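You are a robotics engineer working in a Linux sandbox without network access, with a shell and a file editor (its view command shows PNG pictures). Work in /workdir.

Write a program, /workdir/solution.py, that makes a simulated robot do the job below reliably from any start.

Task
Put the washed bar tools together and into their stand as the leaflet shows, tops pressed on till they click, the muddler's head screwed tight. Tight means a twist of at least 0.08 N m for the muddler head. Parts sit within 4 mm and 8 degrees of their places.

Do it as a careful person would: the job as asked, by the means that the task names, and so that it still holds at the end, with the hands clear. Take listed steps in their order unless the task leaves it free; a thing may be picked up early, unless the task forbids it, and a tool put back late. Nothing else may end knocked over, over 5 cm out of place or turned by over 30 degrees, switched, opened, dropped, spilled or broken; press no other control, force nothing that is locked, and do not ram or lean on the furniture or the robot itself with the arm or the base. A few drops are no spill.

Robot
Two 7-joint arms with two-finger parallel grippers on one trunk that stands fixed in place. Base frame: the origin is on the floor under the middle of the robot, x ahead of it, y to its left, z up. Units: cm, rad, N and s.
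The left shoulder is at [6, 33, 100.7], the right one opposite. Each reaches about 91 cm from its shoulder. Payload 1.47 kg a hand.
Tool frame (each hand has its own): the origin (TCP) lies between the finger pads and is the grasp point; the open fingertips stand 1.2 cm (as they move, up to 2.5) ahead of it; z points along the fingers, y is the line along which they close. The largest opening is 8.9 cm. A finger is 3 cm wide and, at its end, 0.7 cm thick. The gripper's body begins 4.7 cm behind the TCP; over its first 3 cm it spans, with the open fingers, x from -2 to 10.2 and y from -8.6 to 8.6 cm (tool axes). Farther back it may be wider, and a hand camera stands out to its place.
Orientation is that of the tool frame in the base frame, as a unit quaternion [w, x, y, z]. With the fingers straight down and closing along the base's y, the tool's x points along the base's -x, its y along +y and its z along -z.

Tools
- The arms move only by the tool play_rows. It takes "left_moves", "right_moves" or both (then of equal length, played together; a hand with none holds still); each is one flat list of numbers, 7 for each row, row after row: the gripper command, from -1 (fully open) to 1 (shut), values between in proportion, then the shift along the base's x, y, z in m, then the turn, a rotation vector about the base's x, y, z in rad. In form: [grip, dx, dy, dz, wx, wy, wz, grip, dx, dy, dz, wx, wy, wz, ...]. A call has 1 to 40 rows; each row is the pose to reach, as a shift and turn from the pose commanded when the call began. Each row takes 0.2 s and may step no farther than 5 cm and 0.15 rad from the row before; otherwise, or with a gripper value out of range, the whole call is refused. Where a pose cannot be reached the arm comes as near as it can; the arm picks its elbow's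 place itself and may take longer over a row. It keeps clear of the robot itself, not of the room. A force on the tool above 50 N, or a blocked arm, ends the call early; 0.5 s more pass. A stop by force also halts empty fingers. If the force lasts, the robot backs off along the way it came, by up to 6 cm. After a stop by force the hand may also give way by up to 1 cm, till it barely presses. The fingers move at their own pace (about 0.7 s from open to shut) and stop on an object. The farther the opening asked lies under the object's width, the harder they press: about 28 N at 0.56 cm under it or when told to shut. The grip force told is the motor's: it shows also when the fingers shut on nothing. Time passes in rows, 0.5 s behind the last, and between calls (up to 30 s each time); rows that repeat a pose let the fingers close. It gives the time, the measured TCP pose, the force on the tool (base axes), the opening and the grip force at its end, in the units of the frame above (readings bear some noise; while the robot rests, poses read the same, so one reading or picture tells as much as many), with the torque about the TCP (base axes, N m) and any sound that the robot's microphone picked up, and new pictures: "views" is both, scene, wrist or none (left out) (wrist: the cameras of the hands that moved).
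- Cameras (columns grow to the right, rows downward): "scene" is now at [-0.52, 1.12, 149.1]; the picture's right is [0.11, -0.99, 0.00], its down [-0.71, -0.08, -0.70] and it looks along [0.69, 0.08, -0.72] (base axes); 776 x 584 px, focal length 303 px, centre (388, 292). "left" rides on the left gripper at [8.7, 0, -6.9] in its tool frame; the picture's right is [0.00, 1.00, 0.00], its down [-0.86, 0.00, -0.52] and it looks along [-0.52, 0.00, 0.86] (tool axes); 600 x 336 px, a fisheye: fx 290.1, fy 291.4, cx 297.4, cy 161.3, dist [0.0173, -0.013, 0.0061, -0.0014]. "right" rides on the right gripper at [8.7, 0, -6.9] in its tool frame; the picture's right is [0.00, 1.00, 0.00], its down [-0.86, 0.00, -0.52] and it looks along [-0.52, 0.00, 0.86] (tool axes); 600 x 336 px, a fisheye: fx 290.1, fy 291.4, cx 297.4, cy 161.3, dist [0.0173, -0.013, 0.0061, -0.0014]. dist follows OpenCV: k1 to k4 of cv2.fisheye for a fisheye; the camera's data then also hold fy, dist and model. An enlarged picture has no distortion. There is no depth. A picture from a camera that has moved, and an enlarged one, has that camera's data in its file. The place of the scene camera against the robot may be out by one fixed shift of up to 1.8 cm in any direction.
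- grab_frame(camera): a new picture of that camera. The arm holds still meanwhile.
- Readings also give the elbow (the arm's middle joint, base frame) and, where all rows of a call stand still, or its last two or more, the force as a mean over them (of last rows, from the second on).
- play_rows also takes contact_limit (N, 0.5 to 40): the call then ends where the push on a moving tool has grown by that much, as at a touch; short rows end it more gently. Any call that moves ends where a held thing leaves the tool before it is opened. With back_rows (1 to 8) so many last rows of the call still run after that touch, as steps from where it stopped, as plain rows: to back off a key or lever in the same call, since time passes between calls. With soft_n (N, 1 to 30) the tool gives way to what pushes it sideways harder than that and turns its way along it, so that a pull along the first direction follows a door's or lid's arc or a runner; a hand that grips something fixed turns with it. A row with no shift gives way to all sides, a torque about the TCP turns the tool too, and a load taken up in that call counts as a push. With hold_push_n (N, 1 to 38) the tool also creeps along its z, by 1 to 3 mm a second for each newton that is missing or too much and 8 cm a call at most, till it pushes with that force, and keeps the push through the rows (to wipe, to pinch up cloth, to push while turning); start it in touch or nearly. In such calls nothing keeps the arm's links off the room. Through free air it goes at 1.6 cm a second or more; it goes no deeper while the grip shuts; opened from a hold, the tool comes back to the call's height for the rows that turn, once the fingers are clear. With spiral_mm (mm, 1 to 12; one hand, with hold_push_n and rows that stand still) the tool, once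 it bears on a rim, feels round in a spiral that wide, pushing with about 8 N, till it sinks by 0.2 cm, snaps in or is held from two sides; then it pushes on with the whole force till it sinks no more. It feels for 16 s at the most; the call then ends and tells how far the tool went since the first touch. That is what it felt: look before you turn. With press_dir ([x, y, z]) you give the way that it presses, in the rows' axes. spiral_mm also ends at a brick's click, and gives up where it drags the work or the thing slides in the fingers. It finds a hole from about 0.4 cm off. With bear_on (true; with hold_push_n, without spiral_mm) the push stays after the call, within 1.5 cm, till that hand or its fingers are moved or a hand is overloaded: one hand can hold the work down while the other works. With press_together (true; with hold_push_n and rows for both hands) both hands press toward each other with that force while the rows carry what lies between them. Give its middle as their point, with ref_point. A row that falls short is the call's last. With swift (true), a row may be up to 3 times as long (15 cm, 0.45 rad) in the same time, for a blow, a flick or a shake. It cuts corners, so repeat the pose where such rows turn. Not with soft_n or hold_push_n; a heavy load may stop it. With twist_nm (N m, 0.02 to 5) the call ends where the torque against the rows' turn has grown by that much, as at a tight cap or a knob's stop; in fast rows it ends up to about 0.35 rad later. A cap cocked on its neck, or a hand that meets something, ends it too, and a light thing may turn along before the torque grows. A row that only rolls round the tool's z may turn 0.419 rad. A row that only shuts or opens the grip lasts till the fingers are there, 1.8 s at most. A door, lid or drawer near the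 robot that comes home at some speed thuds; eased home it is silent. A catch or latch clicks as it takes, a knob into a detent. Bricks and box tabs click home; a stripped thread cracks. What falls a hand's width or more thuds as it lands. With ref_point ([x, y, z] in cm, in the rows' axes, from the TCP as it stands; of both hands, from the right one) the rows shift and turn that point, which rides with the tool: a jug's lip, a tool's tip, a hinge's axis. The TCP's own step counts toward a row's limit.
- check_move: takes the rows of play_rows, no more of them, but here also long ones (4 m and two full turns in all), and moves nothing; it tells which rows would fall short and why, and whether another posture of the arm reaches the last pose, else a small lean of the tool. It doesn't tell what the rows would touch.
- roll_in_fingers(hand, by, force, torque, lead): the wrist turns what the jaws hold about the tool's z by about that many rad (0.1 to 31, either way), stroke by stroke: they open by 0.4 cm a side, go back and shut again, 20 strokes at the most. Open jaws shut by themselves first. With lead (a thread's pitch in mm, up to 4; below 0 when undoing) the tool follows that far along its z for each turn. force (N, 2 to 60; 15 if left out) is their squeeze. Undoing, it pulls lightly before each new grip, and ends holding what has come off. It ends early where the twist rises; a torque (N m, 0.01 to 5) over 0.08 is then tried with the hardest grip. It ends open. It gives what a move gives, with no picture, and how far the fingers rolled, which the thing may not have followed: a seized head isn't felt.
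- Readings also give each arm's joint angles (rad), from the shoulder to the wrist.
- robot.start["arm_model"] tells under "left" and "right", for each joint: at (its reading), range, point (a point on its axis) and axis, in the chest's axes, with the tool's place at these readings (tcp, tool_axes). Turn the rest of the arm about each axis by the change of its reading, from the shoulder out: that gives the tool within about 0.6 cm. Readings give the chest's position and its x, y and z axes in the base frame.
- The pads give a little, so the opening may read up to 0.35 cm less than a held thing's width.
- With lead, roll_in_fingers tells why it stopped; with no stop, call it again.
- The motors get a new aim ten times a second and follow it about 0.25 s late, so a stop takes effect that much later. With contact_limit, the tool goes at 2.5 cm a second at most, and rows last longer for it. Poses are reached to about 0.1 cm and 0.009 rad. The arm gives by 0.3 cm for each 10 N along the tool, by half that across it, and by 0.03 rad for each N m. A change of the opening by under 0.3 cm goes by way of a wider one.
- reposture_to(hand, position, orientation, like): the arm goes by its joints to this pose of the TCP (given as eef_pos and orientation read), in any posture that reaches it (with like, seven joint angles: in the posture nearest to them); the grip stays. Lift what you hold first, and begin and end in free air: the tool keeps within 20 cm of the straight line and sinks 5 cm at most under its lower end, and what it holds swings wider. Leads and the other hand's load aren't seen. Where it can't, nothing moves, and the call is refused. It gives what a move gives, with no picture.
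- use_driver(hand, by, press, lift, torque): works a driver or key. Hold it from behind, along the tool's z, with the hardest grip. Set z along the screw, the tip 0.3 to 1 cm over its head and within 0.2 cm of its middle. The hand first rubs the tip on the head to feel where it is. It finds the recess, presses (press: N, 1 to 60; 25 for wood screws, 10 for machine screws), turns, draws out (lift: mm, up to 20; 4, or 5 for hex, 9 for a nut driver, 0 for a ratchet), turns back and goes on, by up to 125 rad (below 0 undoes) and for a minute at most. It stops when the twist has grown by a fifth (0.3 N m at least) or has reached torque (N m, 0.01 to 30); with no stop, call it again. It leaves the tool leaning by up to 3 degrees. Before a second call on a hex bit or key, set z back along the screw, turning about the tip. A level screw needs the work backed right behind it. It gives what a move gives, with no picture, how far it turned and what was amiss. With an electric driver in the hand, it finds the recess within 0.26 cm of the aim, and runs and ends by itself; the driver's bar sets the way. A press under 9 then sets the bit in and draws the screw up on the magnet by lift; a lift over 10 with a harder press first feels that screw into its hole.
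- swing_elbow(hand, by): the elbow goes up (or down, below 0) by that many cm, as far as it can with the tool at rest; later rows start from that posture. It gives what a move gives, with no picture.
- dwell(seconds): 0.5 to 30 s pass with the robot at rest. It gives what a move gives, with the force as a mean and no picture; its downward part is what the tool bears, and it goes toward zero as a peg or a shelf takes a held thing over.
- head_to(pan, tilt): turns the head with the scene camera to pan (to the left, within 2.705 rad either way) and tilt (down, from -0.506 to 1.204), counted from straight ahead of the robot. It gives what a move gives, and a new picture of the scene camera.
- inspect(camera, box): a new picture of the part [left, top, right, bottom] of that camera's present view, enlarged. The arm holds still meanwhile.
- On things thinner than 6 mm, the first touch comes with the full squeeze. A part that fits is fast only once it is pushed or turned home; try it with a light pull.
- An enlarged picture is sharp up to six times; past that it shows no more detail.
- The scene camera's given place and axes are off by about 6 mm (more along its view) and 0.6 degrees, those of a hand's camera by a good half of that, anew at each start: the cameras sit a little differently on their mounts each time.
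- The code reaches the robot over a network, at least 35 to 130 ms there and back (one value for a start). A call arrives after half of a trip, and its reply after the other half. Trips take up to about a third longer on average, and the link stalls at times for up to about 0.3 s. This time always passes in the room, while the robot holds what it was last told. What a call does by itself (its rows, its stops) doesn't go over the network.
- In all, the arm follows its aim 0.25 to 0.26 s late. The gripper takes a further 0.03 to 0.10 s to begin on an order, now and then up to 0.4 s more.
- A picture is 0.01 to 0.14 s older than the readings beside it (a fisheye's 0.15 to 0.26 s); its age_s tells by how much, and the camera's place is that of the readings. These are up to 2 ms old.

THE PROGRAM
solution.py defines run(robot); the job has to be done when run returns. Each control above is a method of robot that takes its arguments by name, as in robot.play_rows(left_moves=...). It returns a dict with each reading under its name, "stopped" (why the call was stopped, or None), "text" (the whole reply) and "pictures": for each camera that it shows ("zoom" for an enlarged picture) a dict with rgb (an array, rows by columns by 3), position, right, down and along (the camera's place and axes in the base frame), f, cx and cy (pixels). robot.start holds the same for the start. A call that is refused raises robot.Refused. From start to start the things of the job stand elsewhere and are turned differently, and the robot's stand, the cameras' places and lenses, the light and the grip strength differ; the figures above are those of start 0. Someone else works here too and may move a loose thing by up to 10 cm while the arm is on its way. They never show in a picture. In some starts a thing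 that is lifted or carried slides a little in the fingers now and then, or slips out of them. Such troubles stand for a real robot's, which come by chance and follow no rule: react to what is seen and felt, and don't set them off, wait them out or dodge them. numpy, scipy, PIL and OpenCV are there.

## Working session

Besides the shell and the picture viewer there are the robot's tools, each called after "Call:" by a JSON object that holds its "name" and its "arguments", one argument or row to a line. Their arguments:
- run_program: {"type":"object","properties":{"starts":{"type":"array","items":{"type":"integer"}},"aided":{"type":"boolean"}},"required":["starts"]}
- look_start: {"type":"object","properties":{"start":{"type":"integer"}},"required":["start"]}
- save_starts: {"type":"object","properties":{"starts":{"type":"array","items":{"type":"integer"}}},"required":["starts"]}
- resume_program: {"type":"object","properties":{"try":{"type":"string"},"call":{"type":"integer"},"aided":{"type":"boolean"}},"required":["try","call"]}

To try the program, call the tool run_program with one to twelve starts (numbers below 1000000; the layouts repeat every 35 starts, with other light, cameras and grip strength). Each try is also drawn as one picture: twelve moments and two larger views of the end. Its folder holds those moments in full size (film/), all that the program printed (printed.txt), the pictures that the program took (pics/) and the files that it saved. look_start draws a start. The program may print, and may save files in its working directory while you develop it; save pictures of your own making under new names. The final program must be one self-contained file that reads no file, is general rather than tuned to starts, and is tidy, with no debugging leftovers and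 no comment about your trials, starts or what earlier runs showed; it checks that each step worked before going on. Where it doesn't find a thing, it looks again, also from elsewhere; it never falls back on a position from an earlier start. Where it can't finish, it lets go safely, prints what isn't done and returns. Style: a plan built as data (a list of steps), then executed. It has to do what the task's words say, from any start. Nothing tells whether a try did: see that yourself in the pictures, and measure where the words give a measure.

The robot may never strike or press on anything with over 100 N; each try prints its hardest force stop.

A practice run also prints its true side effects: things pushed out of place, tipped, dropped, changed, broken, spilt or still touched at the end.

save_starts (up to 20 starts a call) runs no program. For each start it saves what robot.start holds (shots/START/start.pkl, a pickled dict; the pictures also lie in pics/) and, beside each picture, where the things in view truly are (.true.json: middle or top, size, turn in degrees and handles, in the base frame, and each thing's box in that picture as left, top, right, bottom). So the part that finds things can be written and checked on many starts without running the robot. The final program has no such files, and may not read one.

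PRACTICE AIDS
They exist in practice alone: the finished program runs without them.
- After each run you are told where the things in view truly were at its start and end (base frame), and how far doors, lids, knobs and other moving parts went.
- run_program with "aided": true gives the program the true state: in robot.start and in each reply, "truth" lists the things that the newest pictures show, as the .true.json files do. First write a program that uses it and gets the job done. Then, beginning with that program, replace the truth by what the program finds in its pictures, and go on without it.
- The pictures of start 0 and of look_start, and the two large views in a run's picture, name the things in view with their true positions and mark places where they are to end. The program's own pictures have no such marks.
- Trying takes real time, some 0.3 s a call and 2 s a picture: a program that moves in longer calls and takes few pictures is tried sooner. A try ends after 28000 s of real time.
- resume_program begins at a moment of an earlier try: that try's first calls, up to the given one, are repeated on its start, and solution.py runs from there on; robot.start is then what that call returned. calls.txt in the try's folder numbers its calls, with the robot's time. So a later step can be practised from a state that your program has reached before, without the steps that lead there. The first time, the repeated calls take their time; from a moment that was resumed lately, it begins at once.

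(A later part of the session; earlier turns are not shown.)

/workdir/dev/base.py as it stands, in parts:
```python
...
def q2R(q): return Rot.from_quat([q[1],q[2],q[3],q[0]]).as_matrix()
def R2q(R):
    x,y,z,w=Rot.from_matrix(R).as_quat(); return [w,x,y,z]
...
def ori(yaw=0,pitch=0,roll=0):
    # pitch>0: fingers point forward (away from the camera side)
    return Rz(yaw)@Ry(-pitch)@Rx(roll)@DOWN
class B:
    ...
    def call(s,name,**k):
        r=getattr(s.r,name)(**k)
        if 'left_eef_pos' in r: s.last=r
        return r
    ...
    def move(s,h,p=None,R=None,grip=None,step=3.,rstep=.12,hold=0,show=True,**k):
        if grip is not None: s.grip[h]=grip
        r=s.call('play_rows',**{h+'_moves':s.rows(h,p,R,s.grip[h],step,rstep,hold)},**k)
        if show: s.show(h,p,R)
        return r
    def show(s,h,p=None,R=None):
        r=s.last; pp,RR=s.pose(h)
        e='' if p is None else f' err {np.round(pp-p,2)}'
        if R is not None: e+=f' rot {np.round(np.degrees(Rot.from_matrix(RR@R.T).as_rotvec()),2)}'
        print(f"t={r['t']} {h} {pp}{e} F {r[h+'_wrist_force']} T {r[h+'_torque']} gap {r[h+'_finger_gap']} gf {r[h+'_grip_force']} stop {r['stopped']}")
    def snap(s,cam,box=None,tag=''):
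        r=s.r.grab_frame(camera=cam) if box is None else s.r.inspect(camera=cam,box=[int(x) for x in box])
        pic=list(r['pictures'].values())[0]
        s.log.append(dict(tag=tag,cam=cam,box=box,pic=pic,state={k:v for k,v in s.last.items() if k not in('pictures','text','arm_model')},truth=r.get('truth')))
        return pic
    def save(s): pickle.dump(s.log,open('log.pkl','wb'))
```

```bash
cd /workdir; ls runs runs/*/ | tail -20; cat runs/003*/printed.txt | cut -c1-400
```

```text
runs:
002_start0
003_start0

runs/002_start0/:
calls.txt
film
film.png
pics
printed.txt
solution.py

runs/003_start0/:
calls.txt
film
film.png
log.pkl
pics
printed.txt
solution.py
t=2.8 left [ 40.02  44.97 114.94] err [ 0.02 -0.03 -0.06] rot [-0.23  0.   -0.11] F [-0.6, 0.2, 0.4] T [0.07, -0.01, -0.01] gap 8.89 gf 0.1 stop None
t: 2.8
left_eef_pos: [40.02, 44.97, 114.94]
left_orientation: [0.0, 0.001, 1.0, -0.002]
left_wrist_force: [-0.6, 0.2, 0.4]
left_torque: [0.07, -0.01, -0.01]
left_finger_gap: 8.89
left_grip_force: 0.1
left_joint angles: [0.852, -0.611, -0.78, 1.847, -0.417, 1.74, -3.047]
left_elbow: [-0.2, 45.91, 126.94]
right_eef_pos: [40.23, -22.89, 109.82]
right_orientation: [0.0, 0.0, 1.0, 0.0]
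right_wrist_force: [0.2, 0.3, -0.1]
right_torque: [0.02, -0.01, -0.02]
right_finger_gap: 8.88
right_grip_force: 0.1
right_joint angles: [1.361, -0.632, -0.749, 2.037, -0.414, 1.593, -2.433]
right_elbow: [6.69, -47.52, 126.58]
left joints allow a turn about the tool's z of: [0.873, -6.283]
chest position: [0.0, -0.01, 100.7]
chest axes: [[1.0, 0.0, 0.0], [0.0, 1.0, 0.0001], [0.0, -0.0001, 1.0]]
head pan, tilt: [0.115, 0.798]
dict_keys(['stopped', 'text', 't', 'left_eef_pos', 'left_orientation', 'left_wrist_force', 'left_torque', 'left_finger_gap', 'left_grip_force', 'left_joint angles', 'left_elbow', 'right_eef_pos', 'right_orientation', 'right_wrist_force', 'right_torque', 'right_finger_gap', 'right_grip_force', 'right_joint angles', 'right_elbow', "left joints allow a turn about the tool's z of", 'chest position', '
t=5.0 right [ 39.98 -45.03 114.95] err [-0.02 -0.03 -0.05] rot [0.11 0.   0.  ] F [0.5, 0.2, -0.4] T [0.01, -0.01, 0.02] gap 8.88 gf 0.0 stop None
t: 6.1
left_eef_pos: [40.03, 44.97, 114.93]
left_orientation: [0.0, 0.0, 1.0, 0.0]
left_wrist_force: [0.3, 0.6, 0.7]
left_torque: [0.01, -0.01, -0.01]
left_finger_gap: 8.89
left_grip_force: 0.0
left_joint angles: [0.848, -0.609, -0.777, 1.848, -0.419, 1.738, -3.046]
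left_elbow: [-0.3, 45.79, 126.82]
{'position': array([ -0.49,   0.49, 149.06]), 'right': array([ 0.0499, -0.9988,  0.    ]), 'down': array([-0.717 , -0.0359, -0.6961]), 'along': array([ 0.6953,  0.0348, -0.7179]), 'f': 303.3, 'cx': 388.0, 'cy': 292.0, 'age_s': 0.032}
t=10.4 left [ 59.95   5.12 106.2 ] err [-0.05  0.12  0.2 ] rot [0.11 0.   0.  ] F [0.7, -0.2, -0.1] T [-0.02, 0.04, 0.03] gap 8.89 gf 0.1 stop None
t=11.2 left [ 59.91   4.92 105.9 ] err [-0.09 -0.08 -0.1 ] rot [0. 0. 0.] F [0.2, -0.1, -0.7] T [0.0, 0.0, 0.01] gap 8.89 gf 0.1 stop None
[0.915, 0.593, -0.726, 1.084, 0.38, 1.588, -2.854] [20.89, 19.31, 122.86]
t=12.6 left [ 61.78   4.87 105.85] err [-6.22 -0.13 -0.15] rot [ -0.25 -18.93  -0.06] F [-0.2, 0.2, 0.1] T [0.07, -0.03, -0.04] gap 8.89 gf 0.0 stop None
t=13.4 left [ 61.78   4.88 105.82] err [-6.22 -0.12 -0.18] rot [ -0.14 -18.81  -0.09] F [-0.1, 0.3, 0.0] T [0.02, -0.04, 0.0] gap 8.89 gf 0.1 stop None
[0.567, 0.935, -0.581, 0.393, 0.522, 1.967, -2.784] [29.69, 21.52, 114.38]
t=15.1 left [ 55.01   5.13 104.12] err [0.01 0.13 0.12] rot [-0.13  0.08  0.09] F [-1.1, -0.1, 0.9] T [-0.01, -0.01, -0.02] gap 8.89 gf 0.0 stop None
t=15.9 left [ 55.     4.92 103.91] err [ 0.   -0.08 -0.09] rot [ 0.34 -0.28  0.06] F [0.2, -0.1, -0.4] T [0.03, -0.01, 0.01] gap 8.89 gf 0.1 stop None
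[1.576, 0.126, -1.037, 1.859, -0.103, 0.92, -2.532] [10.54, 26.52, 129.38]
t=18.1 left [ 62.3   -2.43 105.58] err [-1.7   1.57 -0.42] rot [ 1.65 -3.53 -9.14] F [0.4, -0.1, -0.1] T [0.02, 0.03, 0.01] gap 8.89 gf 0.1 stop None
t=18.9 left [ 62.32  -2.32 105.61] err [-1.68  1.68 -0.39] rot [ 1.5  -3.48 -8.63] F [-0.3, 0.0, 0.8] T [-0.01, -0.01, 0.01] gap 8.89 gf 0.0 stop None
[0.737, 0.965, -0.744, 0.412, 0.571, 1.806, -1.981] [27.86, 18.04, 114.39]
t=23.2 left [ 63.8   12.51 105.76] err [-0.2  -1.49 -0.24] rot [ 0.01 -0.26  7.29] F [0.0, 0.2, 0.4] T [0.01, -0.01, 0.0] gap 8.89 gf 0.0 stop None
t=24.8 left [ 63.76  12.72 105.78] err [-0.24 -1.28 -0.22] rot [ 0.01 -0.26  6.82] F [0.8, -0.1, 0.1] T [-0.01, 0.0, -0.02] gap 8.89 gf 0.0 stop None
[-0.232, 1.251, 2.037, 0.984, -1.545, 2.126, -3.06] [33.45, 34.8, 112.05]
```

```bash
cd /workdir; ls runs/003_start0/pics/*.png; python3 -c "
import pickle
L=pickle.load(open('runs/003_start0/log.pkl','rb'))
for e in L: print(e['tag'],e['box'],e['pic']['rgb'].shape,{k:v for k,v in e['pic'].items() if k in('f','cx','cy')})
import numpy as np,cv2
d={e['tag']:e['pic']['rgb'] for e in L}
top=np.hstack([d['stand'],d['left']]); bot=np.hstack([d['rack'],d['']])
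cv2.imwrite('/tmp/a.png',np.vstack([top,bot])[...,::-1])
cv2.imwrite('/tmp/b.png',np.vstack([np.hstack([d['wz0'],d['wz2'],d['wz3']]),np.hstack([d['w0'],d['w2'],d['w3']])])[...,::-1])
"
```

```text
runs/003_start0/pics/000_left.png
runs/003_start0/pics/000_right.png
runs/003_start0/pics/000_scene.png
runs/003_start0/pics/003_scene.png
runs/003_start0/pics/004_scene.png
runs/003_start0/pics/005_zoom.png
runs/003_start0/pics/006_zoom.png
runs/003_start0/pics/007_zoom.png
runs/003_start0/pics/010_left.png
runs/003_start0/pics/012_zoom.png
runs/003_start0/pics/015_left.png
runs/003_start0/pics/016_zoom.png
runs/003_start0/pics/019_left.png
runs/003_start0/pics/020_zoom.png
runs/003_start0/pics/024_left.png
runs/003_start0/pics/025_zoom.png
runs/003_start0/pics/029_left.png
runs/003_start0/pics/030_zoom.png
 None (584, 776, 3) {'f': 303.3, 'cx': 388.0, 'cy': 292.0}
stand [330, 240, 459, 337] (584, 776, 3) {'f': 1824.4, 'cx': 348.9, 'cy': 313.1}
left [215, 240, 344, 337] (584, 776, 3) {'f': 1824.4, 'cx': 1040.7, 'cy': 313.1}
rack [430, 225, 590, 345] (584, 776, 3) {'f': 1470.9, 'cx': -203.7, 'cy': 325.9}
w0 None (336, 600, 3) {'f': 290.1, 'cx': 297.4, 'cy': 161.3}
wz0 [150, 20, 450, 320] (600, 600, 3) {'f': 471.4, 'cx': 293.4, 'cy': 278.9}
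w1 None (336, 600, 3) {'f': 290.1, 'cx': 297.4, 'cy': 161.3}
wz1 [150, 20, 450, 320] (600, 600, 3) {'f': 471.4, 'cx': 293.4, 'cy': 278.9}
w2 None (336, 600, 3) {'f': 290.1, 'cx': 297.4, 'cy': 161.3}
wz2 [150, 20, 450, 320] (600, 600, 3) {'f': 471.4, 'cx': 293.4, 'cy': 278.9}
w3 None (336, 600, 3) {'f': 290.1, 'cx': 297.4, 'cy': 161.3}
wz3 [150, 20, 450, 320] (600, 600, 3) {'f': 471.4, 'cx': 293.4, 'cy': 278.9}
w4 None (336, 600, 3) {'f': 290.1, 'cx': 297.4, 'cy': 161.3}
wz4 [150, 20, 450, 320] (600, 600, 3) {'f': 471.4, 'cx': 293.4, 'cy': 278.9}
```

View /tmp/a.png

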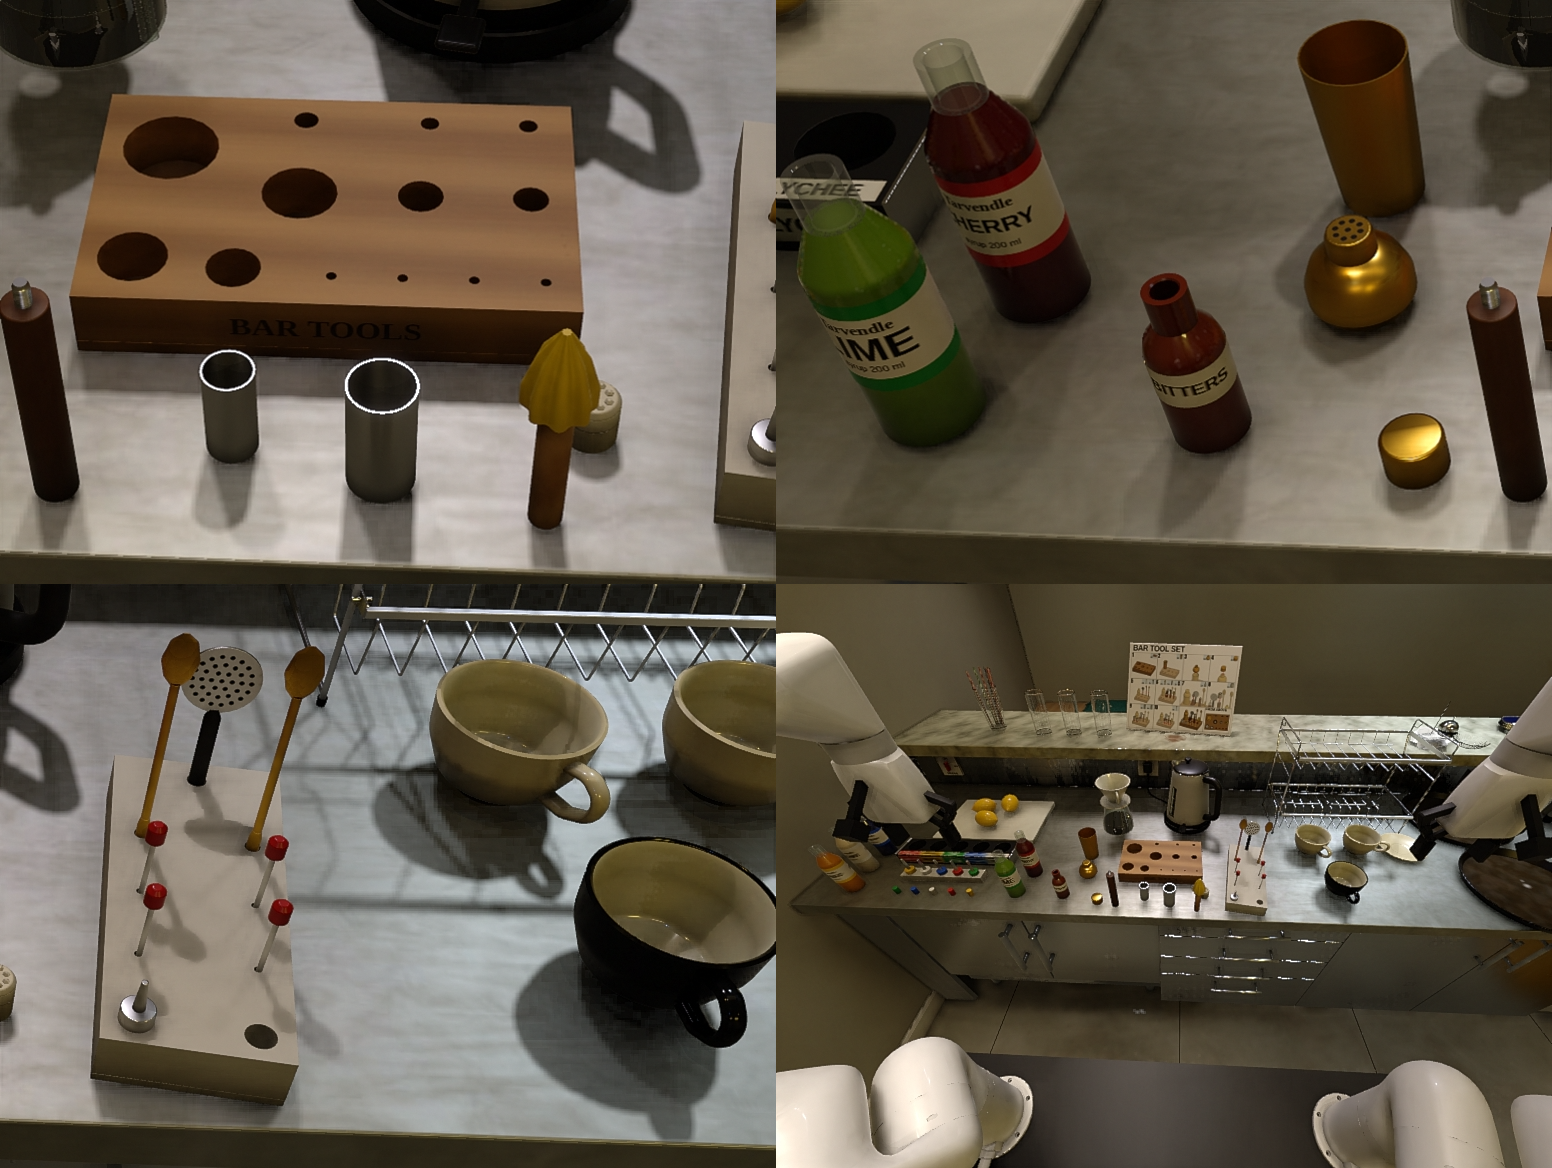

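View /tmp/b.png

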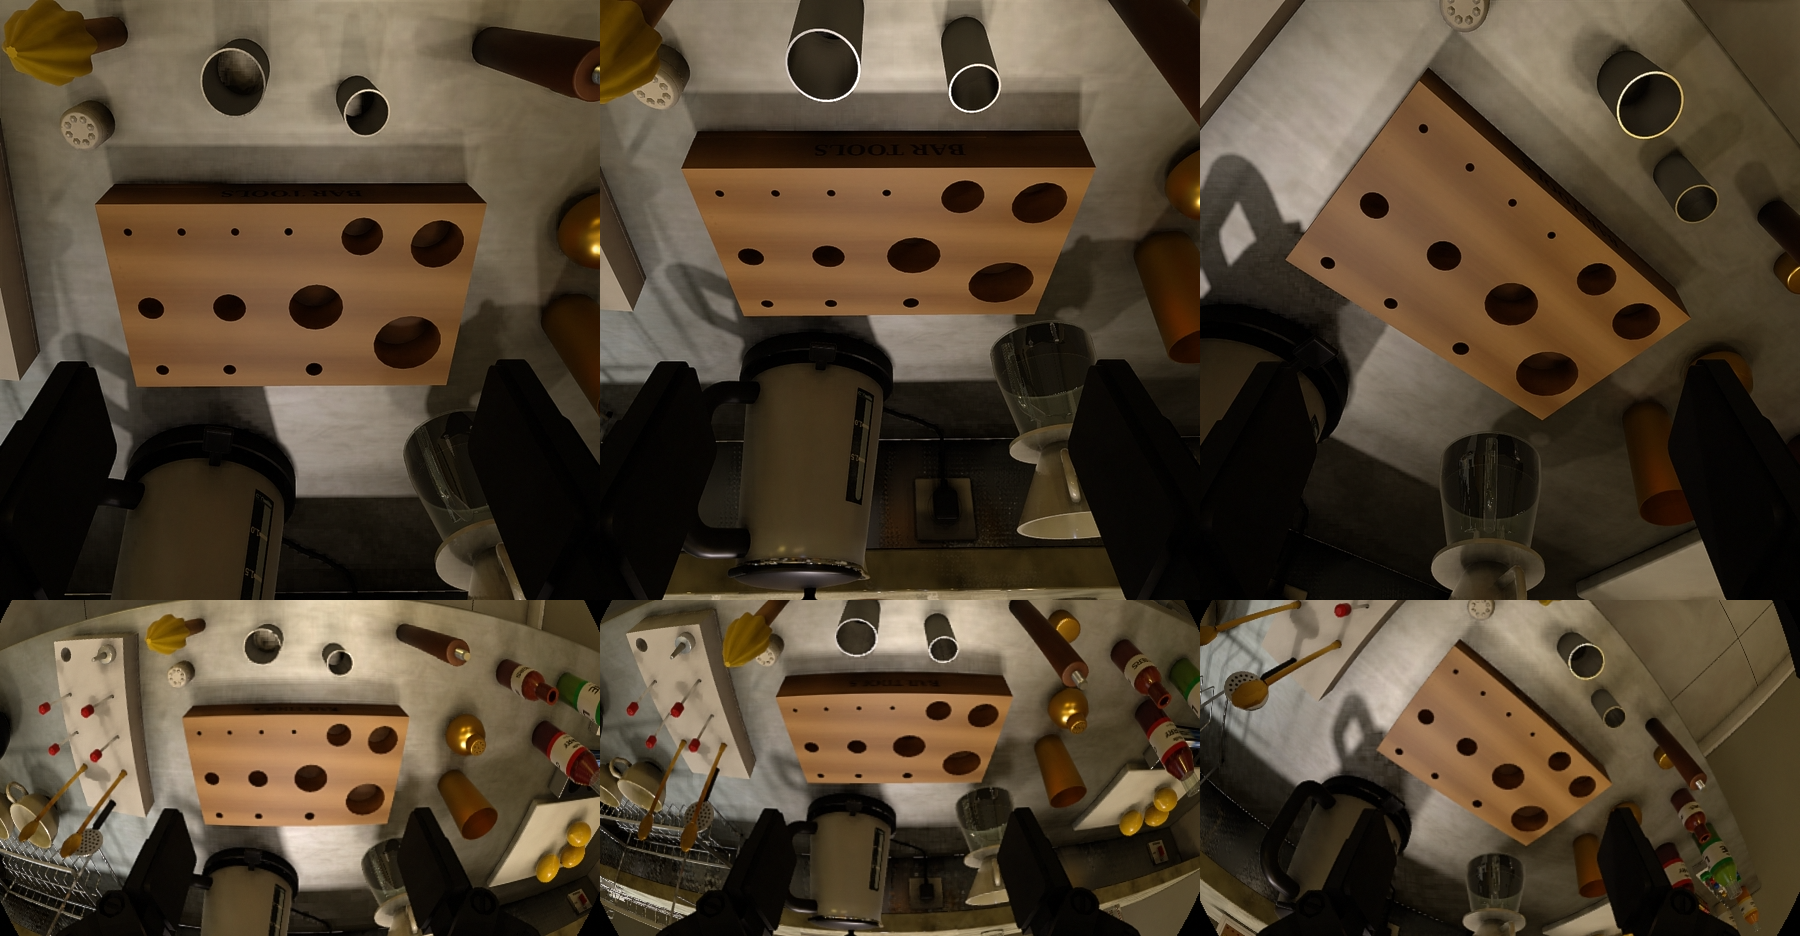

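```bash
cd /workdir; cat > dev/kin.py <<'EOF'
import numpy as np, pickle, sys
sys.path.insert(0,'/workdir/dev')
from base import *
class Arm:
    def __init__(s,m,chest):
        s.at=np.array(m['at']); s.lo,s.hi=np.array(m['range']).T
        s.P=np.array(m['point'])+chest; s.A=np.array(m['axis']); s.A/=np.linalg.norm(s.A,axis=1)[:,None]
        s.tcp=np.array(m['tcp'])+chest; s.R=np.array(m['tool_axes']).T
    def fk(s,q):
        R=np.eye(3); t=np.zeros(3); P=[];A=[]
        for i in range(7):
            P.append(R@s.P[i]+t); A.append(R@s.A[i])
            Ri=Rot.from_rotvec(s.A[i]*(q[i]-s.at[i])).as_matrix()
            t=t+R@(s.P[i]-Ri@s.P[i]); R=R@Ri
        return R@s.tcp+t,R@s.R,np.array(P),np.array(A)
    def ik(s,p,R,q0,it=100):
        q=np.array(q0,float)
        for _ in range(it):
            pp,RR,P,A=s.fk(q)
            e=np.r_[(p-pp)/30,Rot.from_matrix(R@RR.T).as_rotvec()]
            if np.linalg.norm(e)<1e-4: break
            J=np.vstack([np.cross(A,pp-P).T/30,A.T])
            dq=J.T@np.linalg.solve(J@J.T+1e-3*np.eye(6),e)
            q=np.clip(q+dq*min(1,.3/np.abs(dq).max()),s.lo,s.hi)
        return q,np.linalg.norm(e)
if __name__=='__main__':
    st=pickle.load(open('/workdir/shots/0/start.pkl','rb'))
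    for h in('left','right'):
        a=Arm(st['arm_model'][h],np.array(st['chest position']))
        p,R,P,A=a.fk(np.zeros(7)); print(h,p.round(2),R.round(3),P.round(2),A.round(3),sep='\n')
    L=pickle.load(open('/workdir/runs/003_start0/log.pkl','rb'))
    a=Arm(st['arm_model']['left'],np.array(st['chest position']))
    for e in L[::2]:
        p,R,P,A=a.fk(e['state']['left_joint angles']); print((p-e['state']['left_eef_pos']).round(2),P[3].round(1),e['state']['left_elbow'])
    for s in range(20):
        st=pickle.load(open(f'/workdir/shots/{s}/start.pkl','rb')); print(s,st['left_joint angles'],st['right_joint angles'],st['left_orientation'],st['right_orientation'],st['pictures']['scene']['f'],st['pictures']['left']['f'])
EOF
python3 dev/kin.py
```

```text
left
[ -4.1   33.   188.92]
[[-1.  0. -0.]
 [-0. -1. -0.]
 [-0. -0.  1.]]
[[  6.    33.   100.7 ]
 [  6.    33.   100.7 ]
 [  6.    33.   130.  ]
 [ 11.25  33.   130.  ]
 [  3.5   33.   164.24]
 [  3.5   33.   164.24]
 [ -4.1   33.   173.94]]
[[ 0.  0. -1.]
 [-0.  1.  0.]
 [ 0.  0. -1.]
 [-0.  1.  0.]
 [ 0.  0. -1.]
 [-0.  1.  0.]
 [ 0.  0. -1.]]
right
[ -4.1  -33.01 188.93]
[[-1.  0.  0.]
 [-0. -1. -0.]
 [ 0. -0.  1.]]
[[  6.   -33.   100.7 ]
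 [  6.   -33.   100.7 ]
 [  6.   -33.   130.  ]
 [ 11.25 -33.   130.  ]
 [  3.5  -33.   164.25]
 [  3.5  -33.   164.25]
 [ -4.1  -33.01 173.95]]
[[ 0.  0.  1.]
 [ 0.  1.  0.]
 [ 0. -0.  1.]
 [-0.  1. -0.]
 [ 0.  0.  1.]
 [-0.  1.  0.]
 [ 0. -0.  1.]]
[-0.    0.07  0.  ] [ -0.3  45.7 126.9] [-0.3, 45.79, 126.82]
[-0.    0.07  0.  ] [ -0.3  45.7 126.9] [-0.3, 45.79, 126.82]
[0.03 0.05 0.07] [ 20.7  19.6 122.8] [20.89, 19.31, 122.86]
[-0.01 -0.03 -0.01] [ 29.6  21.4 114.6] [29.69, 21.52, 114.38]
[-0.   -0.04  0.01] [ 10.5  26.7 129.4] [10.54, 26.52, 129.38]
[ 0.01 -0.03 -0.02] [ 27.9  18.  114.2] [27.86, 18.04, 114.39]
[0.   0.01 0.04] [ 33.4  34.6 112.1] [33.45, 34.8, 112.05]
0 [0.723, -0.374, -0.124, 1.977, -0.045, 1.536, -2.532] [1.361, -0.63, -0.749, 2.037, -0.414, 1.593, -2.433] [0.0, 0.0, 1.0, 0.0] [0.0, 0.0, 1.0, 0.0] 303.3 290.1
1 [1.122, -0.394, -0.614, 2.053, -0.227, 1.421, -2.564] [1.41, -0.545, -0.817, 2.087, -0.391, 1.456, -2.424] [0.0, 0.0, 1.0, 0.0] [0.0, 0.0, 1.0, 0.0] 388.3 290.1
2 [0.642, -0.403, -0.267, 2.101, -0.105, 1.431, -2.731] [1.127, -0.497, -0.429, 1.946, -0.201, 1.653, -2.412] [0.0, 0.0, 1.0, 0.0] [0.0, 0.0, 1.0, 0.0] 312.4 290.1
3 [0.763, -0.173, -0.058, 1.913, -0.01, 1.401, -2.435] [-0.524, -0.269, -0.339, 1.881, -0.089, 1.515, 2.295] [0.0, 0.0, 1.0, 0.0] [0.0, 0.0, 1.0, 0.0] 294.9 290.1
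4 [0.7, -0.325, -0.084, 1.95, -0.026, 1.517, -2.52] [1.501, -0.74, -0.826, 1.869, -0.532, 1.792, -2.443] [0.0, 0.0, 1.0, 0.0] [0.0, 0.0, 1.0, 0.0] 290.7 290.1
5 [-0.417, 0.134, -0.286, 1.597, 0.038, 1.415, 2.435] [1.121, -0.543, -0.433, 2.035, -0.22, 1.607, -2.407] [0.0, 0.0, 1.0, 0.0] [0.0, 0.0, 1.0, 0.0] 377.2 290.1
6 [0.686, -0.272, -0.068, 1.752, -0.017, 1.662, -2.522] [1.129, -0.613, -0.429, 1.991, -0.244, 1.714, -2.407] [0.0, 0.0, 1.0, 0.0] [0.0, 0.0, 1.0, 0.0] 306.8 290.1
7 [0.661, -0.243, -0.007, 1.958, -0.002, 1.428, -2.487] [-0.609, -0.283, -0.332, 2.0, -0.089, 1.41, 2.227] [0.0, 0.0, 1.0, 0.0] [0.001, 0.0, 1.0, 0.001] 396.7 290.1
8 [1.189, -0.557, -0.461, 1.922, -0.241, 1.724, -2.389] [-0.894, -0.258, 0.15, 1.904, 0.038, 1.492, 2.391] [0.0, 0.0, 1.0, 0.0] [0.0, 0.0, 1.0, 0.0] 337.1 290.1
9 [1.485, -0.607, -0.845, 2.056, -0.442, 1.522, -2.379] [1.45, -0.394, -0.85, 1.998, -0.297, 1.417, -2.456] [0.0, 0.0, 1.0, 0.0] [0.0, 0.0, 1.0, 0.0] 306.2 290.1
10 [1.105, -0.305, -0.393, 1.815, -0.115, 1.609, -2.419] [1.44, -0.501, -0.833, 2.033, -0.365, 1.468, -2.428] [0.0, 0.0, 1.0, 0.0] [0.0, 0.0, 1.0, 0.0] 347.9 290.1
11 [1.176, -0.593, -0.452, 1.943, -0.25, 1.738, -2.391] [1.269, -0.34, -0.717, 2.0, -0.223, 1.407, -2.524] [0.0, 0.0, 1.0, 0.0] [0.0, 0.0, 1.0, 0.0] 301.5 290.1
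12 [-0.817, -0.246, 0.023, 1.847, 0.005, 1.539, 2.347] [-0.422, 0.133, -0.312, 1.682, 0.042, 1.333, 2.4] [0.0, 0.0, 1.0, 0.0] [0.0, 0.0, 1.0, 0.0] 376.3 290.1
13 [0.939, -0.389, -0.29, 2.037, -0.11, 1.48, -2.461] [-0.871, -0.23, -0.03, 1.77, -0.007, 1.6, 2.243] [0.0, 0.0, 1.0, 0.0] [0.0, 0.0, 1.0, 0.0] 382.0 290.1
14 [0.984, -0.305, -0.304, 1.792, -0.091, 1.641, -2.454] [-0.742, -0.239, -0.016, 1.812, -0.003, 1.569, 2.384] [0.0, 0.0, 1.0, 0.0] [0.0, 0.0, 1.0, 0.0] 355.7 290.1
15 [1.012, -0.394, -0.34, 1.916, -0.129, 1.599, -2.45] [1.079, -0.433, -0.396, 1.972, -0.162, 1.573, -2.424] [0.0, 0.0, 1.0, 0.0] [0.0, 0.0, 1.0, 0.0] 375.9 290.1
16 [1.232, -0.483, -0.517, 2.084, -0.232, 1.489, -2.356] [1.449, -0.407, -0.846, 2.0, -0.304, 1.426, -2.452] [0.0, 0.0, 1.0, 0.0] [0.0, 0.0, 1.0, 0.0] 326.0 290.1
17 [0.422, 0.103, 0.251, 1.641, -0.026, 1.401, -2.466] [-1.061, -0.45, 0.778, 2.03, 0.312, 1.449, 2.766] [0.0, 0.0, 1.0, 0.0] [0.0, 0.0, 1.0, 0.0] 374.6 290.1
18 [0.452, 0.031, 0.133, 1.482, -0.003, 1.628, -2.559] [-1.042, -0.445, 0.808, 2.035, 0.319, 1.433, 2.812] [0.0, 0.0, 1.0, 0.0] [0.0, 0.0, 1.0, 0.0] 373.6 290.1
19 [0.983, -0.291, -0.302, 1.751, -0.086, 1.67, -2.457] [1.161, -0.459, -0.445, 1.85, -0.194, 1.709, -2.41] [0.0, 0.0, 1.0, 0.0] [0.0, 0.0, 1.0, 0.0] 311.3 290.1
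```

```bash
cd /workdir; cat > dev/e2.py <<'EOF'
def run(robot):
    b=B(robot)
    b.move('right',[35,-55,115],ori(0))
    r=b.call('head_to',pan=0.0,tilt=0.5)
    c=r['pictures']['scene']; v=c['along']; 
    p=c['position']+v*45+c['right']*4
    z=np.array([0,-1.,0])
    for tag,x in (('side',-c['down']),('top',-v),('bottom',v)):
        R=np.column_stack([x,np.cross(z,x),z])
        try:
            r=b.call('reposture_to',hand='left',position=[float(a) for a in p],orientation=[float(a) for a in R2q(R)])
        except robot.Refused as e:
            print(tag,e); continue
        b.show('left',p,R); print(b.last['left_joint angles'])
        for g in ((-1,1) if tag!='top' else (-1,-.5,0,.5,.8,1)):
            b.move('left',grip=g,hold=2)
            b.snap('scene',[190,175,500,408],f'{tag}{g}')
            if tag=='top': b.snap('left',None,f'w{g}')
        b.move('left',grip=-1,hold=2)
    b.save()
EOF
cat dev/base.py dev/e2.py > solution.py
```

```text
(no output)
```

Call:
{"name": "run_program", "arguments": {
  "starts": [0],
  "aided": true
}}

```text
start 0: the program ran to its end; ended at 35 s after 34 calls; force stops 0; side effects: none; picture: runs/004_start0/film.png
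truly, at the start (base frame, cm): brass shaker body middle [74.8, 28.6, 84.9], turned -86.0 degrees; bitters bottle middle [57.2, 33.4, 84.8], turned -75.0 degrees; wooden muddler handle middle [54.1, 17.4, 86.9], turned -72.0 degrees; large thimble measure middle [55.3, 1.9, 83.3], turned 49.0 degrees; small thimble measure middle [57.1, 9.2, 82.7], turned 44.0 degrees; brass stirrer middle [70.5, -18.2, 89.9], turned -98.0 degrees; brass stirrer middle [69.6, -25.2, 89.9], turned -98.0 degrees; cocktail pick middle [65.1, -17.6, 85.1], turned -98.0 degrees; cocktail pick middle [59.7, -16.8, 85.1], turned -98.0 degrees; cocktail pick middle [64.1, -24.5, 85.1], turned -98.0 degrees; cocktail pick middle [58.8, -23.8, 85.1], turned -98.0 degrees; julep strainer middle [76.0, -22.5, 87.6], turned -98.0 degrees; lemon reamer middle [53.3, -5.9, 86.3], turned -1.0 degrees; brass strainer top middle [66.2, 27.8, 82.5], turned 175.0 degrees; brass shaker cap middle [55.3, 22.9, 81.0], turned 91.0 degrees; muddler head middle [58.6, -8.3, 81.3], turned 62.0 degrees
truly, at the end (base frame, cm): brass shaker body middle [74.8, 28.6, 84.9], turned -86.0 degrees; bitters bottle middle [57.2, 33.4, 84.8], turned -75.0 degrees; wooden muddler handle middle [54.1, 17.4, 86.9], turned -72.0 degrees; large thimble measure middle [55.3, 1.9, 83.3], turned 49.0 degrees; small thimble measure middle [57.1, 9.2, 82.7], turned 44.0 degrees; brass stirrer middle [70.5, -18.2, 89.9], turned -98.0 degrees; brass stirrer middle [69.6, -25.2, 89.9], turned -98.0 degrees; cocktail pick middle [65.1, -17.6, 85.1], turned -98.0 degrees; cocktail pick middle [59.7, -16.8, 85.1], turned -98.0 degrees; cocktail pick middle [64.1, -24.5, 85.1], turned -98.0 degrees; cocktail pick middle [58.8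, -23.8, 85.1], turned -98.0 degrees; julep strainer middle [76.0, -22.5, 87.6], turned -98.0 degrees; lemon reamer middle [53.3, -5.9, 86.3], turned -1.0 degrees; brass strainer top middle [66.2, 27.8, 82.5], turned 175.0 degrees; brass shaker cap middle [55.3, 22.9, 81.0], turned 91.0 degrees; muddler head middle [58.6, -8.3, 81.3], turned 62.0 degrees
t=2.8 right [ 35.1  -55.   114.92] err [ 0.1   0.   -0.08] rot [ 0.23 -0.11  0.  ] F [0.3, 0.6, 0.2] T [-0.01, 0.02, -0.01] gap 8.88 gf 0.0 stop None
t=6.8 left [ 40.5   -3.93 130.64] err [0.04 0.03 0.04] rot [ 0.12 -0.36 -0.03] F [0.5, 1.3, -0.6] T [0.01, 0.03, 0.03] gap 8.89 gf 0.1 stop None
[0.635, -0.365, -0.161, 2.093, 1.597, 1.086, -1.257]
t=8.0 left [ 40.5   -3.93 130.64] F [0.6, -0.4, -0.5] T [0.02, 0.02, -0.01] gap 8.89 gf 0.0 stop None
t=9.8 left [ 40.5   -3.93 130.64] F [0.2, -0.1, -0.7] T [0.02, 0.03, -0.03] gap 0.01 gf 22.6 stop None
t=11.7 left [ 40.49  -3.94 130.64] F [0.5, 0.6, 0.1] T [-0.01, 0.0, 0.0] gap 8.9 gf 0.0 stop None
t=14.2 left [ 40.41  -3.92 130.61] err [-0.05  0.04  0.01] rot [-0.03  0.2   0.24] F [0.0, -0.1, 0.3] T [0.0, 0.02, -0.04] gap 8.9 gf 0.0 stop None
[0.325, -0.365, 0.079, 2.1, 1.669, 1.178, -2.817]
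t=15.4 left [ 40.41  -3.93 130.61] F [-0.3, 0.4, 0.6] T [0.01, -0.01, -0.02] gap 8.9 gf 0.0 stop None
t=16.9 left [ 40.41  -3.93 130.61] F [-0.8, 0.3, 0.0] T [0.0, -0.02, 0.02] gap 6.68 gf 0.0 stop None
t=18.5 left [ 40.41  -3.93 130.61] F [-0.6, -0.1, -0.6] T [-0.01, 0.01, -0.01] gap 4.52 gf 0.0 stop None
t=20.1 left [ 40.41  -3.93 130.61] F [0.5, 0.0, -0.2] T [0.03, 0.0, 0.0] gap 2.15 gf 0.0 stop None
t=21.6 left [ 40.41  -3.93 130.61] F [0.3, 0.2, -0.3] T [0.0, 0.03, -0.01] gap 0.95 gf 0.1 stop None
t=23.2 left [ 40.41  -3.93 130.61] F [1.1, 0.0, -0.9] T [0.04, -0.01, -0.02] gap 0.0 gf 22.7 stop None
t=25.2 left [ 40.41  -3.93 130.61] F [0.0, 0.3, -1.7] T [-0.01, 0.0, 0.01] gap 8.87 gf 0.0 stop None
t=29.5 left [ 40.45  -3.96 130.6 ] err [-0.01  0.   -0.  ] rot [-0.03  0.03 -0.09] F [0.2, 0.2, 0.3] T [-0.01, -0.03, -0.01] gap 8.87 gf 0.0 stop None
[0.424, -0.36, 0.002, 2.096, 1.648, 1.154, 0.319]
t=30.7 left [ 40.45  -3.96 130.61] F [-0.9, 0.4, 0.0] T [0.01, 0.02, 0.0] gap 8.87 gf 0.1 stop None
t=32.6 left [ 40.45  -3.96 130.61] F [-0.4, 1.1, 0.1] T [0.02, -0.02, 0.01] gap 0.01 gf 20.2 stop None
t=34.5 left [ 40.44  -3.96 130.61] F [0.7, 0.3, 0.8] T [0.02, 0.01, 0.01] gap 8.89 gf 0.1 stop None
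```

```bash
cd /workdir; cat > dev/cam.py <<'EOF'
import numpy as np, cv2, pickle
def proj(pic,P):
    P=np.asarray(P,float); d=P-pic['position']
    x,y,z=d@pic['right'],d@pic['down'],d@pic['along']
    if pic.get('model')=='fisheye':
        r=np.hypot(x,y)+1e-12; t=np.arctan2(r,z); k=pic['dist']
        td=t*(1+k[0]*t**2+k[1]*t**4+k[2]*t**6+k[3]*t**8)
        return np.stack([pic['cx']+pic['f']*td*x/r,pic['cy']+pic['fy']*td*y/r],-1)
    return np.stack([pic['cx']+pic['f']*x/z,pic['cy']+pic['f']*y/z],-1)
def rectify(pic,o,u,v,ur,vr,s):
    U,V=np.meshgrid(np.arange(ur[0],ur[1],1/s),np.arange(vr[1],vr[0],-1/s))
    P=o+U[...,None]*u+V[...,None]*v
    m=proj(pic,P).astype(np.float32)
    return cv2.remap(pic['rgb'],m[...,0],m[...,1],cv2.INTER_CUBIC)
def grid(im,ur,vr,s,step=1,lab=2):
    im=im.copy(); ov=im.copy()
    for a in np.arange(np.ceil(ur[0]),ur[1],step):
        x=int(round((a-ur[0])*s)); cv2.line(ov,(x,0),(x,im.shape[0]),(0,255,255) if a else (255,0,0),1)
    for a in np.arange(np.ceil(vr[0]),vr[1],step):
        y=int(round((vr[1]-a)*s)); cv2.line(ov,(0,y),(im.shape[1],y),(0,255,255) if a else (255,0,0),1)
    im=cv2.addWeighted(im,.7,ov,.3,0)
    for a in np.arange(np.ceil(ur[0]),ur[1],step):
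        if a%lab==0: cv2.putText(im,'%g'%a,(int(round((a-ur[0])*s))+1,10),0,.35,(255,255,0))
    for a in np.arange(np.ceil(vr[0]),vr[1],step):
        if a%lab==0: cv2.putText(im,'%g'%a,(1,int(round((vr[1]-a)*s))-1),0,.35,(255,255,0))
    return im
def gam(im,g=.6): return (255*(im/255.)**g).astype(np.uint8)
def tile(ims,n):
    h=max(i.shape[0] for i in ims); w=max(i.shape[1] for i in ims)
    out=np.zeros((h*((len(ims)+n-1)//n),w*n,3),np.uint8)
    for k,i in enumerate(ims): out[k//n*h:k//n*h+i.shape[0],k%n*w:k%n*w+i.shape[1]]=i
    return out
def save(im,f='/tmp/a.png'): cv2.imwrite(f,np.ascontiguousarray(im[...,::-1]))
EOF
cat runs/004*/printed.txt | cut -c1-200; cd dev; python3 -c "
from cam import *
from base import *
L=pickle.load(open('../runs/004_start0/log.pkl','rb'))
ims=[]
for e in L:
    if e['cam']!='scene': continue
    p=np.array(e['state']['left_eef_pos']);R=q2R(e['state']['left_orientation'])
    v=R[:,0] if e['tag'].startswith('side') else R[:,1]
    ur,vr=(-24,5),(-10,13)
    im=grid(gam(rectify(e['pic'],p,R[:,2],v,ur,vr,20),.45),ur,vr,20)
    cv2.putText(im,e['tag']+' %.2f'%e['state']['left_finger_gap'],(30,30),0,.6,(255,255,255)); ims.append(im)
save(tile(ims[:9],3))
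"
```

```text
t=2.8 right [ 35.1  -55.   114.92] err [ 0.1   0.   -0.08] rot [ 0.23 -0.11  0.  ] F [0.3, 0.6, 0.2] T [-0.01, 0.02, -0.01] gap 8.88 gf 0.0 stop None
t=6.8 left [ 40.5   -3.93 130.64] err [0.04 0.03 0.04] rot [ 0.12 -0.36 -0.03] F [0.5, 1.3, -0.6] T [0.01, 0.03, 0.03] gap 8.89 gf 0.1 stop None
[0.635, -0.365, -0.161, 2.093, 1.597, 1.086, -1.257]
t=8.0 left [ 40.5   -3.93 130.64] F [0.6, -0.4, -0.5] T [0.02, 0.02, -0.01] gap 8.89 gf 0.0 stop None
t=9.8 left [ 40.5   -3.93 130.64] F [0.2, -0.1, -0.7] T [0.02, 0.03, -0.03] gap 0.01 gf 22.6 stop None
t=11.7 left [ 40.49  -3.94 130.64] F [0.5, 0.6, 0.1] T [-0.01, 0.0, 0.0] gap 8.9 gf 0.0 stop None
t=14.2 left [ 40.41  -3.92 130.61] err [-0.05  0.04  0.01] rot [-0.03  0.2   0.24] F [0.0, -0.1, 0.3] T [0.0, 0.02, -0.04] gap 8.9 gf 0.0 stop None
[0.325, -0.365, 0.079, 2.1, 1.669, 1.178, -2.817]
t=15.4 left [ 40.41  -3.93 130.61] F [-0.3, 0.4, 0.6] T [0.01, -0.01, -0.02] gap 8.9 gf 0.0 stop None
t=16.9 left [ 40.41  -3.93 130.61] F [-0.8, 0.3, 0.0] T [0.0, -0.02, 0.02] gap 6.68 gf 0.0 stop None
t=18.5 left [ 40.41  -3.93 130.61] F [-0.6, -0.1, -0.6] T [-0.01, 0.01, -0.01] gap 4.52 gf 0.0 stop None
t=20.1 left [ 40.41  -3.93 130.61] F [0.5, 0.0, -0.2] T [0.03, 0.0, 0.0] gap 2.15 gf 0.0 stop None
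t=21.6 left [ 40.41  -3.93 130.61] F [0.3, 0.2, -0.3] T [0.0, 0.03, -0.01] gap 0.95 gf 0.1 stop None
t=23.2 left [ 40.41  -3.93 130.61] F [1.1, 0.0, -0.9] T [0.04, -0.01, -0.02] gap 0.0 gf 22.7 stop None
t=25.2 left [ 40.41  -3.93 130.61] F [0.0, 0.3, -1.7] T [-0.01, 0.0, 0.01] gap 8.87 gf 0.0 stop None
t=29.5 left [ 40.45  -3.96 130.6 ] err [-0.01  0.   -0.  ] rot [-0.03  0.03 -0.09] F [0.2, 0.2, 0.3] T [-0.01, -0.03, -0.01] gap 8.87 gf 0.0 stop None
[0.424, -0.36, 0.002, 2.096, 1.648, 1.154, 0.319]
t=30.7 left [ 40.45  -3.96 130.61] F [-0.9, 0.4, 0.0] T [0.01, 0.02, 0.0] gap 8.87 gf 0.1 stop None
t=32.6 left [ 40.45  -3.96 130.61] F [-0.4, 1.1, 0.1] T [0.02, -0.02, 0.01] gap 0.01 gf 20.2 stop None
t=34.5 left [ 40.44  -3.96 130.61] F [0.7, 0.3, 0.8] T [0.02, 0.01, 0.01] gap 8.89 gf 0.1 stop None
```

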